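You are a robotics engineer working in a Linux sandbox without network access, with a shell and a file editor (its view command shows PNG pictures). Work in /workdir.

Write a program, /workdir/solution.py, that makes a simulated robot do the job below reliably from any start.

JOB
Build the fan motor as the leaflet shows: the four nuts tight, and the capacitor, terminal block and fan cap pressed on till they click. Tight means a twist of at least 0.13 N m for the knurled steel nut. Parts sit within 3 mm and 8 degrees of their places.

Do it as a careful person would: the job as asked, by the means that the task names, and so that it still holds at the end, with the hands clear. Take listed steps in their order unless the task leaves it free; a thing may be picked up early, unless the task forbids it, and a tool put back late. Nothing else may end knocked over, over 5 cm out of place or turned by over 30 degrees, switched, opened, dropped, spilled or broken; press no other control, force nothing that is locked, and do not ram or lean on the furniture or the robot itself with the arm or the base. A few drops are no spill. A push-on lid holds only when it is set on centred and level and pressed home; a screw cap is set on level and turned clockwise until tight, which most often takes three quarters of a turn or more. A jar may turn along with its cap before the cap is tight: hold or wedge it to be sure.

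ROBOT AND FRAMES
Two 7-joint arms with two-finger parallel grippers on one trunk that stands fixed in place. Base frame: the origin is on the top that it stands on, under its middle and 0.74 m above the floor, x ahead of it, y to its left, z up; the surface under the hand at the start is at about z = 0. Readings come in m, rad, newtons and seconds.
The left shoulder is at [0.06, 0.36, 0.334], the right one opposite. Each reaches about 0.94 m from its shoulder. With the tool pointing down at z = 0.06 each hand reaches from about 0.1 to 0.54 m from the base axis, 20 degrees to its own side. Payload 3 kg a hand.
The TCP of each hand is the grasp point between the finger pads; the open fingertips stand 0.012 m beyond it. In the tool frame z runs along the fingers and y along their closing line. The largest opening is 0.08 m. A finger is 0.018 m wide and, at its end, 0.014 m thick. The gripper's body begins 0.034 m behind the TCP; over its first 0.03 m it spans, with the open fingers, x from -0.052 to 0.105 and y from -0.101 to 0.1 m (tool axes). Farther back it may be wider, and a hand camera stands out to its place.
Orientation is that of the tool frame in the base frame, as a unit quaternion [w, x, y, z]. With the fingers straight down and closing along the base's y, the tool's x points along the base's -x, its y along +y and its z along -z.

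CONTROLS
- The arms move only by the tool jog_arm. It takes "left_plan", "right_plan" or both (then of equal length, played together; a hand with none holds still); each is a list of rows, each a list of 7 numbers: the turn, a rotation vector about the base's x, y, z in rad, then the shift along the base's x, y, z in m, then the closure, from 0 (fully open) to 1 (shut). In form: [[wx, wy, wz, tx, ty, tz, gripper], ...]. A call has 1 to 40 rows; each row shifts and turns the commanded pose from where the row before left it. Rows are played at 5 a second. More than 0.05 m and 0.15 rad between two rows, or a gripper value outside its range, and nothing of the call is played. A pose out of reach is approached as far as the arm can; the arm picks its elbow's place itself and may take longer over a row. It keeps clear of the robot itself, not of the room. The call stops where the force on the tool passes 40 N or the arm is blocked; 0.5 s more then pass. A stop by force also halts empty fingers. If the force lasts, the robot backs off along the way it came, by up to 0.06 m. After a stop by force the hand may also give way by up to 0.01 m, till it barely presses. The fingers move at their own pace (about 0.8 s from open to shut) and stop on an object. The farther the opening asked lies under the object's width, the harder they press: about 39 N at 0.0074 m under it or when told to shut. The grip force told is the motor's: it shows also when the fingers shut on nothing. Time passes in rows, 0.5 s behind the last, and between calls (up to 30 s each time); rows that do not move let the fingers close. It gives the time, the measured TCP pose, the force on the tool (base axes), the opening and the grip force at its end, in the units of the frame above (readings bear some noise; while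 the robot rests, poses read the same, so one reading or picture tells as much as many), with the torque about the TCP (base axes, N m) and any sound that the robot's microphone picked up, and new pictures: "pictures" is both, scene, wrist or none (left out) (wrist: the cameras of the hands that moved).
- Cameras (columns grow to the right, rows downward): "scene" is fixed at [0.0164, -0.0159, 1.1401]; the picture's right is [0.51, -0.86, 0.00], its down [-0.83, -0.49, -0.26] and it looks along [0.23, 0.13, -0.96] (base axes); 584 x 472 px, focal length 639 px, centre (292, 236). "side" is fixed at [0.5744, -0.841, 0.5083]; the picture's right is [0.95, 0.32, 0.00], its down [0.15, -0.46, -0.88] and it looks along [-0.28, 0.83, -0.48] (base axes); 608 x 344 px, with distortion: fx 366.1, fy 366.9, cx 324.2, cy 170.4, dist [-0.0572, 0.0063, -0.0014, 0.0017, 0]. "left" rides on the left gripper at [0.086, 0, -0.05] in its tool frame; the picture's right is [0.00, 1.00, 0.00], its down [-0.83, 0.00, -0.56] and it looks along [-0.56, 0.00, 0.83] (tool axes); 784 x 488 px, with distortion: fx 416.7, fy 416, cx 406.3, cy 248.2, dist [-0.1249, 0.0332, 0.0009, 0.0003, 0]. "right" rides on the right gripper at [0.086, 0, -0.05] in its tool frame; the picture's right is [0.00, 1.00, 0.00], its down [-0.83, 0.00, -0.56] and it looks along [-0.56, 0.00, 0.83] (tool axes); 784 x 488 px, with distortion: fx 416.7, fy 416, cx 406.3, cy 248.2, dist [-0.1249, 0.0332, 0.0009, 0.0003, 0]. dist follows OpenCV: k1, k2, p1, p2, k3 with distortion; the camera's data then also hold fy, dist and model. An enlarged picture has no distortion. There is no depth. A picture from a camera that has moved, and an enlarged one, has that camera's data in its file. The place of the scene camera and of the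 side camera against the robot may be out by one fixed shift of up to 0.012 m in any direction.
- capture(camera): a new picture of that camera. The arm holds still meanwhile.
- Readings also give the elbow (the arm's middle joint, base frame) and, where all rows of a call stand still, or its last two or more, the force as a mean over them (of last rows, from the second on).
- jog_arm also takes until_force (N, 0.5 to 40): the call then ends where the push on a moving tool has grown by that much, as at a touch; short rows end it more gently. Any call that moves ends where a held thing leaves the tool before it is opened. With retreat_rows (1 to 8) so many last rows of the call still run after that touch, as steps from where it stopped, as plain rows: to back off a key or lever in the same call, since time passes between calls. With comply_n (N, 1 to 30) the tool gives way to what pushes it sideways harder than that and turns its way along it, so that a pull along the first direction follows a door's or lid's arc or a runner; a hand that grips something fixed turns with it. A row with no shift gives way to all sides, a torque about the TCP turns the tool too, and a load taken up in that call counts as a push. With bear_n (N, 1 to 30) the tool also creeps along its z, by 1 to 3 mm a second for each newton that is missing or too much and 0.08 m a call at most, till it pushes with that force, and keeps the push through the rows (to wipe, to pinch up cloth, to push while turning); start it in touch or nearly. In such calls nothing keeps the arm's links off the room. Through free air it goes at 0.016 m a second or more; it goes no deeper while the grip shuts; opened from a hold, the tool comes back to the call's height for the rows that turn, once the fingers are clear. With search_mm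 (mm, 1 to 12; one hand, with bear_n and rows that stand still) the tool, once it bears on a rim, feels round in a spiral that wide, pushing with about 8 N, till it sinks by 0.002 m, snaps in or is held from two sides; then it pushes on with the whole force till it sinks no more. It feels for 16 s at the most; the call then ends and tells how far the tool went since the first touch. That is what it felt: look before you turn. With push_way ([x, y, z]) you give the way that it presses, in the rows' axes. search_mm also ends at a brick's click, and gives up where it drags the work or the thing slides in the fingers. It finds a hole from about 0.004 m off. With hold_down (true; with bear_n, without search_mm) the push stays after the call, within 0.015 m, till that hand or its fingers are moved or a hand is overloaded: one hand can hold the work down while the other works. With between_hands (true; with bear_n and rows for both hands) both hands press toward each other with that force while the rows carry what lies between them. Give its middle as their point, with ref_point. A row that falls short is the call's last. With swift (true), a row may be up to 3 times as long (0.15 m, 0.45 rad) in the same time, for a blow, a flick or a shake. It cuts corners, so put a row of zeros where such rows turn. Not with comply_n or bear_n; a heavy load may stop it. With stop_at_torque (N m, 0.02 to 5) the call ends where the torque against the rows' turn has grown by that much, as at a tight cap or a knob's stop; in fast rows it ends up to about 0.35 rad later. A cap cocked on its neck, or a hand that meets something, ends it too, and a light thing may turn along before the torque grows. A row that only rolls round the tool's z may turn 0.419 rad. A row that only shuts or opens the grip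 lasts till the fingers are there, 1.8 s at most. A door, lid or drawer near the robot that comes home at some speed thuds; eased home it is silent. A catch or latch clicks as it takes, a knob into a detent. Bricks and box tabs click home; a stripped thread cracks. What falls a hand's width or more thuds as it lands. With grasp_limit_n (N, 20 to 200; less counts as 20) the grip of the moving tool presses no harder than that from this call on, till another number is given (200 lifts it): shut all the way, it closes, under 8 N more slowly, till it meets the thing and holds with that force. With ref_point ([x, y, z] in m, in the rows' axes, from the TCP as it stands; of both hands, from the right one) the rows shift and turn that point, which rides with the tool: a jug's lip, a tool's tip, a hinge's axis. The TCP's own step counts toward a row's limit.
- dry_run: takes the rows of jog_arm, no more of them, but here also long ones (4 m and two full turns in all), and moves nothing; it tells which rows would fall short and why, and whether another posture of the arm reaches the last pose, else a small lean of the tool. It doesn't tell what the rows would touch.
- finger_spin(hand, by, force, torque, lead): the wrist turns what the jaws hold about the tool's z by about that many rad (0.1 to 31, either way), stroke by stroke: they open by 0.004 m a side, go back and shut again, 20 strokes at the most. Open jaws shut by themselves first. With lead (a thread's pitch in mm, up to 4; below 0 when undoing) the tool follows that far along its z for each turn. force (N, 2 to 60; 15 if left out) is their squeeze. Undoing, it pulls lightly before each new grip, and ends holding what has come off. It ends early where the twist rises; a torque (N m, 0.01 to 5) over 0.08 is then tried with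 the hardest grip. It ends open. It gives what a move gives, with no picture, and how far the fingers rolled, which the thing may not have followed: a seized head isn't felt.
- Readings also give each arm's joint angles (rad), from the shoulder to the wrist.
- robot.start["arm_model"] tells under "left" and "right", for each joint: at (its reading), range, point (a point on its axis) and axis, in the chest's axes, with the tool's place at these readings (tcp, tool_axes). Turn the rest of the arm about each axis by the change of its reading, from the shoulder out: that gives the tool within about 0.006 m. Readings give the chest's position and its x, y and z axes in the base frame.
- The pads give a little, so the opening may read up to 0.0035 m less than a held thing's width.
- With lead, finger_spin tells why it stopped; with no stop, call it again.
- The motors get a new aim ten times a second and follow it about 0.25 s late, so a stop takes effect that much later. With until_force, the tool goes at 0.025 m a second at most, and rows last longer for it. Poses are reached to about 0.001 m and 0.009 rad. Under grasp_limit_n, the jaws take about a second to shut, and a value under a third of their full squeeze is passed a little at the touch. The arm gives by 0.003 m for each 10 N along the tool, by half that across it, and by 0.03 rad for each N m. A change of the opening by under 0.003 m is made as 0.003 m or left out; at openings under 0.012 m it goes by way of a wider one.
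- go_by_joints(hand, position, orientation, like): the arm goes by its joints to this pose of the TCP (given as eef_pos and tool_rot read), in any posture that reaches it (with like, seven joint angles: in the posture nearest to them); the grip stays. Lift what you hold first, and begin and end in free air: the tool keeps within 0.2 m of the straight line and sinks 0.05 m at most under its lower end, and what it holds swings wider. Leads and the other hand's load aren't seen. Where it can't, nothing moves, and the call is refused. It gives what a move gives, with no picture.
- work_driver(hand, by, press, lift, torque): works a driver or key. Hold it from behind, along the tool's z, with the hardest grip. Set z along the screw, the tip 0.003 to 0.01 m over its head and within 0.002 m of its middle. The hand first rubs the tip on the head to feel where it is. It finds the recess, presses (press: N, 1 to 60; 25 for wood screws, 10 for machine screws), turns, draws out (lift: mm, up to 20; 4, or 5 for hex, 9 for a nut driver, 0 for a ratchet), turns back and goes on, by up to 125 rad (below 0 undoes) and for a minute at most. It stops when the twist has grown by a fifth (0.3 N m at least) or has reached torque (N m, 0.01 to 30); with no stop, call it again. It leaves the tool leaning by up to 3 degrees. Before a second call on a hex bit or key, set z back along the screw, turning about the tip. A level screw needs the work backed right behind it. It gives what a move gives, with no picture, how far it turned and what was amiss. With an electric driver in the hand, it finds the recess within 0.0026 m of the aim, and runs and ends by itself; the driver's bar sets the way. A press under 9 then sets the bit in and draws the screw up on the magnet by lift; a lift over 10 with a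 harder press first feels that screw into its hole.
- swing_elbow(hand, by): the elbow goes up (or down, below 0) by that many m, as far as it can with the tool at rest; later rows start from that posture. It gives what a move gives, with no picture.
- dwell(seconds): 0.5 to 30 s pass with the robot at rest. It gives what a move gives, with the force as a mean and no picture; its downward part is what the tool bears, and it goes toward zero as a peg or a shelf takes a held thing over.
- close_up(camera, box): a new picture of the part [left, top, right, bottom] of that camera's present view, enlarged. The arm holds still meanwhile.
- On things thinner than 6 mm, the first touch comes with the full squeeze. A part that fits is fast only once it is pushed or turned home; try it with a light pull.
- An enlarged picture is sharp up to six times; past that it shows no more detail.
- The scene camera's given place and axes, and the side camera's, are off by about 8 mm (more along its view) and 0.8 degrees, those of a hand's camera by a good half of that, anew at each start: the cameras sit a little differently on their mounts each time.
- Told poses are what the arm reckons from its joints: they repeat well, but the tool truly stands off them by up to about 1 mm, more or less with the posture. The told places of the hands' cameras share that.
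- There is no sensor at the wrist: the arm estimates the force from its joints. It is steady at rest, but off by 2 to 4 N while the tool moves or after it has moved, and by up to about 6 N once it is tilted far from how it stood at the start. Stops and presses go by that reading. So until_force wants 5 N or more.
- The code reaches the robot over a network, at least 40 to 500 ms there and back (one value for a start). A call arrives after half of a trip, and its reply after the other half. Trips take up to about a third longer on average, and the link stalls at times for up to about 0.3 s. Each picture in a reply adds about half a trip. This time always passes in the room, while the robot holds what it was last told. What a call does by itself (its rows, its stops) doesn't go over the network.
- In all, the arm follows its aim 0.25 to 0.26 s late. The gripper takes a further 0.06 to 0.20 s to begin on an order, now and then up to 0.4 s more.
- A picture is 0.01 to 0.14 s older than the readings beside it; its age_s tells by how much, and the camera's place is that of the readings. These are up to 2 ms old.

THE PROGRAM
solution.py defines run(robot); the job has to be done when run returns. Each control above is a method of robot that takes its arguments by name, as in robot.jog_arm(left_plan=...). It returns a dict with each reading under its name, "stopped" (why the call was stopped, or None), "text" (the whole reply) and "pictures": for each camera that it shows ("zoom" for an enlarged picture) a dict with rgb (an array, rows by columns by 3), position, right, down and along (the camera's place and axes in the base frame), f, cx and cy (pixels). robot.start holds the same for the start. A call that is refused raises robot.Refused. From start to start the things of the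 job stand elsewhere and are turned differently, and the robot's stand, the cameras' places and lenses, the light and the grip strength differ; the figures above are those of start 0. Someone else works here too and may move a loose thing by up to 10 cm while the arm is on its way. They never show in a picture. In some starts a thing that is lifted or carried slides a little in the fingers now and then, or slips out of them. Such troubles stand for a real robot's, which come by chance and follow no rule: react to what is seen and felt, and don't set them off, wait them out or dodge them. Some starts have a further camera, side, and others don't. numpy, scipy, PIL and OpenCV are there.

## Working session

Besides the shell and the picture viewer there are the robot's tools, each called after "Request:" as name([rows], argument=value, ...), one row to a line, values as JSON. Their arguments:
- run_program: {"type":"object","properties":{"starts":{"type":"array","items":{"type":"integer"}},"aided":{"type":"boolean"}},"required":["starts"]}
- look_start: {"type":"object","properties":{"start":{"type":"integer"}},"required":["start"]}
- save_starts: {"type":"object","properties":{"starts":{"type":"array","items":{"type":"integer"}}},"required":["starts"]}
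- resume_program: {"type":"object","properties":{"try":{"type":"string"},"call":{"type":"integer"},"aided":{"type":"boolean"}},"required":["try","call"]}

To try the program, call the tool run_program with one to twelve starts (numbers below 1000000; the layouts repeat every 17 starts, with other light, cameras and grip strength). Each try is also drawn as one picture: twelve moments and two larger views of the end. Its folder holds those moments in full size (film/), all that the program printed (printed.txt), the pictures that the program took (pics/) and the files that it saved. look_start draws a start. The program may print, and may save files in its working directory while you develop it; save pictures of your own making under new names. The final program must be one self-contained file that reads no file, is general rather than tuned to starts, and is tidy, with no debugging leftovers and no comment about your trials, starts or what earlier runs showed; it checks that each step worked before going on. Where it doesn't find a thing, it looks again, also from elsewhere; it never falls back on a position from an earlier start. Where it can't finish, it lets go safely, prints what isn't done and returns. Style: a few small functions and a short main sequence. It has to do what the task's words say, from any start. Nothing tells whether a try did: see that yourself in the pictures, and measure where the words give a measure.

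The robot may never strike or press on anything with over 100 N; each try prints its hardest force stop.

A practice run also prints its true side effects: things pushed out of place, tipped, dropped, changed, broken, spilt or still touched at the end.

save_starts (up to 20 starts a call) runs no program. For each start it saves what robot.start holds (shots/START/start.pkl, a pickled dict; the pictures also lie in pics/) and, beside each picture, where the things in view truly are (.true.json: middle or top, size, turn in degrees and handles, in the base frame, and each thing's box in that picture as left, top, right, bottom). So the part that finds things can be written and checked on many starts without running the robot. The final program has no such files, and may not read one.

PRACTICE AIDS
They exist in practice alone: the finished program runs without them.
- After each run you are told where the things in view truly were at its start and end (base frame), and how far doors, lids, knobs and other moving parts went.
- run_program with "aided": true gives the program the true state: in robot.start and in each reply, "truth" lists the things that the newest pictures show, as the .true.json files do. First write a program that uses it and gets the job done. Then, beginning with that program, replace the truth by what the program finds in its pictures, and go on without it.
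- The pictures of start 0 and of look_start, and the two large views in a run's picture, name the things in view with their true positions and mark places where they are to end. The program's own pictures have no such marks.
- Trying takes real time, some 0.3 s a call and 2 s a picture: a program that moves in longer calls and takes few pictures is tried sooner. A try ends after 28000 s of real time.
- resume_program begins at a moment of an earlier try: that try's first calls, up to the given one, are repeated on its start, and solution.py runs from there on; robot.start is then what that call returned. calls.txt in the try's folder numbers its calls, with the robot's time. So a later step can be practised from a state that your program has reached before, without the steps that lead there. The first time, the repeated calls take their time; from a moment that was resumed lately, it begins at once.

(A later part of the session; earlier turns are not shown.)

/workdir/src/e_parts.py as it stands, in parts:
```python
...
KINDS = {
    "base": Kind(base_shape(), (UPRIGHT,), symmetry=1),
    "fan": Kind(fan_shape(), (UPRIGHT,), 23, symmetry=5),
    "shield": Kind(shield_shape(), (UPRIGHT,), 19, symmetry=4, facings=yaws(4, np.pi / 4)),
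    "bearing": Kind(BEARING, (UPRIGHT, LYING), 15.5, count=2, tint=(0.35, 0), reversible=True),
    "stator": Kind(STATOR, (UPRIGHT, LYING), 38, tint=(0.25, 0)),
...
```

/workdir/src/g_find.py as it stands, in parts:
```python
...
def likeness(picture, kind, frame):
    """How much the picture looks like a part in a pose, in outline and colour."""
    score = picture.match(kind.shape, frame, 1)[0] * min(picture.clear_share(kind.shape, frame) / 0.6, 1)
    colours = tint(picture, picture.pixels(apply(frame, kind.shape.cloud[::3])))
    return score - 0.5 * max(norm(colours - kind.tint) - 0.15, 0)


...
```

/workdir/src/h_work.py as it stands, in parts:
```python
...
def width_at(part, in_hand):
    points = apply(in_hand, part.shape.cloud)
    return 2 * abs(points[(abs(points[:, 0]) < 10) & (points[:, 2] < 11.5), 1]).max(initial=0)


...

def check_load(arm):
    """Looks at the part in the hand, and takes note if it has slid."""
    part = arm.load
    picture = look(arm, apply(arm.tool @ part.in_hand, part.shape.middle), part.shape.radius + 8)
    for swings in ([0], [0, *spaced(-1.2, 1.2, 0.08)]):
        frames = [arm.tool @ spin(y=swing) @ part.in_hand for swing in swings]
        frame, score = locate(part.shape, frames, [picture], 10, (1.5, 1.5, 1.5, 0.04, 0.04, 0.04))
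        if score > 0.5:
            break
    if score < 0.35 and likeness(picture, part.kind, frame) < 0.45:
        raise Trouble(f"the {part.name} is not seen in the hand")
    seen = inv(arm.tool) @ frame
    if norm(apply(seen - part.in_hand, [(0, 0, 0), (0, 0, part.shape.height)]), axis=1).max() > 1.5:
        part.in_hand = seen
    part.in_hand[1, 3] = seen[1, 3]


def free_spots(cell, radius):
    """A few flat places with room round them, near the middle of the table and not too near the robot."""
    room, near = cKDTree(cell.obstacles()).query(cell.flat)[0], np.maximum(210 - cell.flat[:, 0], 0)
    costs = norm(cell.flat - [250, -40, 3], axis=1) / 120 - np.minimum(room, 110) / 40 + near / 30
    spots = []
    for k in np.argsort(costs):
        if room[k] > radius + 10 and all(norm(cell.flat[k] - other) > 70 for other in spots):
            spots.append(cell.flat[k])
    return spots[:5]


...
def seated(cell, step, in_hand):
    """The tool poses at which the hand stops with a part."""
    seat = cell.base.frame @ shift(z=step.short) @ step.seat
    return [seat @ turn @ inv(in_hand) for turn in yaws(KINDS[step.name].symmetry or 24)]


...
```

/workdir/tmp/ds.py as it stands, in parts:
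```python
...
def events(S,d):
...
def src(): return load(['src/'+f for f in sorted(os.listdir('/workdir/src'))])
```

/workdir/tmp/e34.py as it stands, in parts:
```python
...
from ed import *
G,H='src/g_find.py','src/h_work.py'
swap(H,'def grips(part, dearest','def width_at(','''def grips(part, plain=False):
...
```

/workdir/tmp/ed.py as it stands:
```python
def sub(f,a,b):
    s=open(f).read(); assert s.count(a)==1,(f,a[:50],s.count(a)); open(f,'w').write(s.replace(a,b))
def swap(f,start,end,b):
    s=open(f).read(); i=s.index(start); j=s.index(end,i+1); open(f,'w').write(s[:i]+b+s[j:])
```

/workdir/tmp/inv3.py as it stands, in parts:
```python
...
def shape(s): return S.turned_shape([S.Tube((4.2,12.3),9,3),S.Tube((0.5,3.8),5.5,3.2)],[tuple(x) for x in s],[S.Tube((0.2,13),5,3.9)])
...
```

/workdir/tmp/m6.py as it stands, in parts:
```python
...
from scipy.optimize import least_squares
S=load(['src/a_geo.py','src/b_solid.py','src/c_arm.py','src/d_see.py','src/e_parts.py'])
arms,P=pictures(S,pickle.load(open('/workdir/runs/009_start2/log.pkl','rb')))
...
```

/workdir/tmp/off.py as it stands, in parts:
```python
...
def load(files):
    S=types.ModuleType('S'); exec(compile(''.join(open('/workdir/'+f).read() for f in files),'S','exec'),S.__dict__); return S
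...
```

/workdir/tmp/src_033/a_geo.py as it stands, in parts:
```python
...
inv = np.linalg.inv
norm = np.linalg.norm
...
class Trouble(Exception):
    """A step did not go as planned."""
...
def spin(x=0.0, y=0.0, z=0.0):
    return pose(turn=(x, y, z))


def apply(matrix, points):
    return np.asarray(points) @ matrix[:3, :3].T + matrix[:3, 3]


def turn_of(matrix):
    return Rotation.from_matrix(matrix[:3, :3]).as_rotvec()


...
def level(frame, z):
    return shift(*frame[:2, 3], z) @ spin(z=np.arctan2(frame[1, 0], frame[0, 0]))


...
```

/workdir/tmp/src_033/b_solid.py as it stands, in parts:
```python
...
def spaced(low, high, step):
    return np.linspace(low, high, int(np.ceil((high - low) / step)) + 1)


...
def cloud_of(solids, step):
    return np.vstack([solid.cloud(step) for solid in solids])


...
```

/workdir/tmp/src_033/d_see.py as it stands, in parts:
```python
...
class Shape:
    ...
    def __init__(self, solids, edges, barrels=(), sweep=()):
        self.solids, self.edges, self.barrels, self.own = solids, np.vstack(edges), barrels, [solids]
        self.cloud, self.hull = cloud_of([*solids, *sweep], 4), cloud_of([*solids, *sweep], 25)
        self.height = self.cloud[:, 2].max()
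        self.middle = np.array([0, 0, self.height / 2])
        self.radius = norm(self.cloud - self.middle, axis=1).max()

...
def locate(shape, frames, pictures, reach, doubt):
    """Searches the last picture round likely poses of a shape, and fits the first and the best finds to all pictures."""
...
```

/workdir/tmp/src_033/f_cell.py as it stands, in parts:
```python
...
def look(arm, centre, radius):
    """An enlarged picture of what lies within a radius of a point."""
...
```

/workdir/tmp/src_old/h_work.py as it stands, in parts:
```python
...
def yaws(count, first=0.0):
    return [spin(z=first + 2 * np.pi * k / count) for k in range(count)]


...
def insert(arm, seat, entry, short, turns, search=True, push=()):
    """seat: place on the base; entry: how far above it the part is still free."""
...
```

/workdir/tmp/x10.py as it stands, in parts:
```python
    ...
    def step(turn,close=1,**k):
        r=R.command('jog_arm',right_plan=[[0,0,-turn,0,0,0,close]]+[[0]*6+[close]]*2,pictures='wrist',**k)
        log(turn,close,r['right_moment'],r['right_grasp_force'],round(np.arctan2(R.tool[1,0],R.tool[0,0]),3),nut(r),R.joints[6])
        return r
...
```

View /workdir/tmp/m.png

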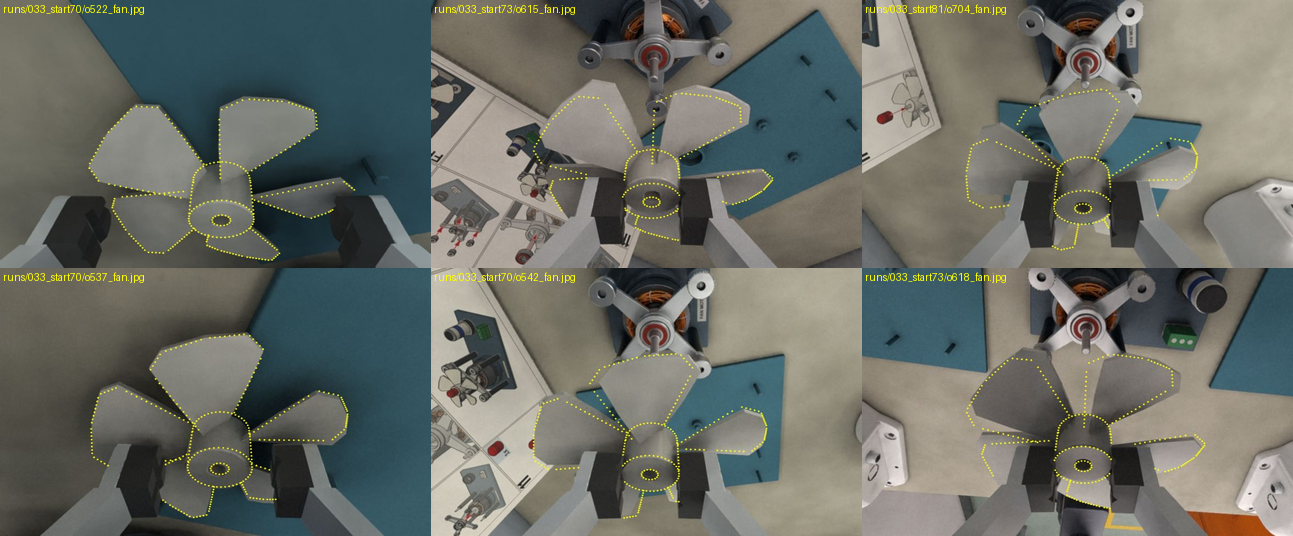

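```bash
cd /workdir; python3 - <<'E'
import sys; sys.path.insert(0,'tmp')
from ed import *
sub('src/d_see.py','''        self.cloud, self.hull = cloud_of([*solids, *sweep], 4), cloud_of([*solids, *sweep], 25)
''','''        self.body = cloud_of(solids, 4)
        self.cloud, self.hull = cloud_of([*solids, *sweep], 4), cloud_of([*solids, *sweep], 25)
''')
sub('src/h_work.py','''    points = apply(in_hand, part.shape.cloud)
    return 2''','''    points = apply(in_hand, part.shape.body)
    return 2''')
swap('src/h_work.py','def check_load','def free_spots','''def check_load(arm):
    """Looks at the part in the hand, and takes note if it has slid or turned."""
    part, held = arm.load, arm.tool @ arm.load.in_hand
    picture = look(arm, apply(held, part.shape.middle), part.shape.radius + 8)
    held = arm.tool @ part.in_hand
    swung = [arm.tool @ spin(y=angle) @ part.in_hand for angle in spaced(-1.2, 1.2, 0.08)]
    turned = [held @ spin(z=angle) for angle in spaced(-0.6, 0.6, 0.06) if part.name == "fan"]
    for frames in ([held], [held, *swung, *turned]):
        frame, score = locate(part.shape, frames, [picture], 10, (1.5, 1.5, 1.5, 0.04, 0.04, 0.04))
        if score > 0.55:
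            break
    if score < 0.35 and likeness(picture, part.kind, frame) < 0.45:
        raise Trouble(f"the {part.name} is not seen in the hand")
    seen = inv(arm.tool) @ frame
    if norm(apply(seen - part.in_hand, [(0, 0, 0), (0, 0, part.shape.height)]), axis=1).max() > 1.5:
        part.in_hand = seen
    part.in_hand[1, 3] = seen[1, 3]
    part.in_hand = part.in_hand @ level(inv(part.in_hand) @ seen * [1, 1, 1, 0], 0) if turned else part.in_hand


''')
sub('src/h_work.py','''    return [seat @ turn @ inv(in_hand) for turn in yaws(KINDS[step.name].symmetry or 24)]''','''    return [seat @ turn @ inv(in_hand) for turn in yaws(len(KINDS[step.name].facings) or 24)]''')
E
```

```text
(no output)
```

```bash
cd /workdir; python3 - <<'E'
import sys; sys.path.insert(0,'tmp')
from ed import *
swap('src/h_work.py','def check_load','def free_spots','''def check_load(arm):
    """Looks at the part in the hand, and takes note if it has slid or turned."""
    part = arm.load
    picture = look(arm, apply(arm.tool @ part.in_hand, part.shape.middle), part.shape.radius + 8)
    swung = [spin(y=angle) @ part.in_hand for angle in spaced(-1.2, 1.2, 0.08)]
    turned = [part.in_hand @ spin(z=angle) for angle in spaced(-0.6, 0.6, 0.06) if part.name == "fan"]
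    for others in ([], swung + turned):
        frames = [arm.tool @ in_hand for in_hand in [part.in_hand, *others]]
        frame, score = locate(part.shape, frames, [picture], 10, (1.5, 1.5, 1.5, 0.04, 0.04, 0.04))
        if score > 0.55:
            break
    if score < 0.35 and likeness(picture, part.kind, frame) < 0.45:
        raise Trouble(f"the {part.name} is not seen in the hand")
    seen, probes = inv(arm.tool) @ frame, [(0, 0, 0), (20 if turned else 0, 0, part.shape.height)]
    if norm(apply(seen - part.in_hand, probes), axis=1).max() > 1.5:
        part.in_hand = seen
    part.in_hand[1, 3] = seen[1, 3]


''')
E
cat > tmp/fanchk.py <<'E'
import sys; sys.path.insert(0,'/workdir/tmp')
from ds import *
S=src()
for d in sorted(glob.glob('runs/033_start*')):
    seen=set()
    for e in events(S,d):
        if e.who=='check_load' and e.name=='fan' and e.fit<0.55 and e.n not in seen:
            seen.add(e.n); e.held=None; p=picture(S,e); sh=S.KINDS['fan'].shape
            f,s=S.locate(sh,[e.frame]+[e.frame@S.spin(z=a) for a in S.spaced(-.6,.6,.06)],[p],10,(1.5,1.5,1.5,.04,.04,.04))
            print(d[-2:],e.n,e.fit,round(s,2),(S.apply(f,sh.middle)-e.truth).round(1),S.turn_of(S.inv(e.frame)@f).round(2))
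E
OMP_NUM_THREADS=1 python3 tmp/fanchk.py; ./mk.sh; (FROM=14 OMP_NUM_THREADS=1 timeout 500 python3 tmp/f.py 2 2>&1 | tail -5)
```

```text
70 542 0.47 0.62 [ 1.7 -0.  -1. ] [-0.    0.   -0.07]
70 545 0.43 0.84 [ 1.5  0.5 -0.9] [ 0.01 -0.   -0.09]
73 615 0.33 0.72 [ 0.4 -1.4 -0.7] [ 0.   -0.01 -0.12]
73 618 0.35 0.7 [-0.   1.5 -0.8] [-0.01  0.02 -0.12]
73 621 0.43 0.69 [ 1.3 -0.1 -0.2] [-0.01  0.01 -0.11]
73 624 0.46 0.79 [ 0.9  0.  -0.1] [-0.    0.   -0.09]
74 638 0.4 0.67 [-1.5  0.2 -0.8] [ 0.01 -0.    0.08]
74 641 0.35 0.81 [-1.3  0.3 -0.9] [0.01 0.02 0.13]
81 704 0.31 0.64 [-0.6  1.3 -1.2] [-0.02 -0.   -0.18]
81 707 0.29 0.52 [-0.8  0.1  1. ] [ 0.02  0.02 -0.22]
81 711 0.34 0.62 [-1.4  0.2 -0.6] [ 0.01  0.   -0.18]
81 714 0.36 0.79 [-1.5  0.5 -1.3] [-0.04  0.02 -0.17]
2 The fan motor is built.
calls 117 cpu 15 | 
   hops 37 15s
```

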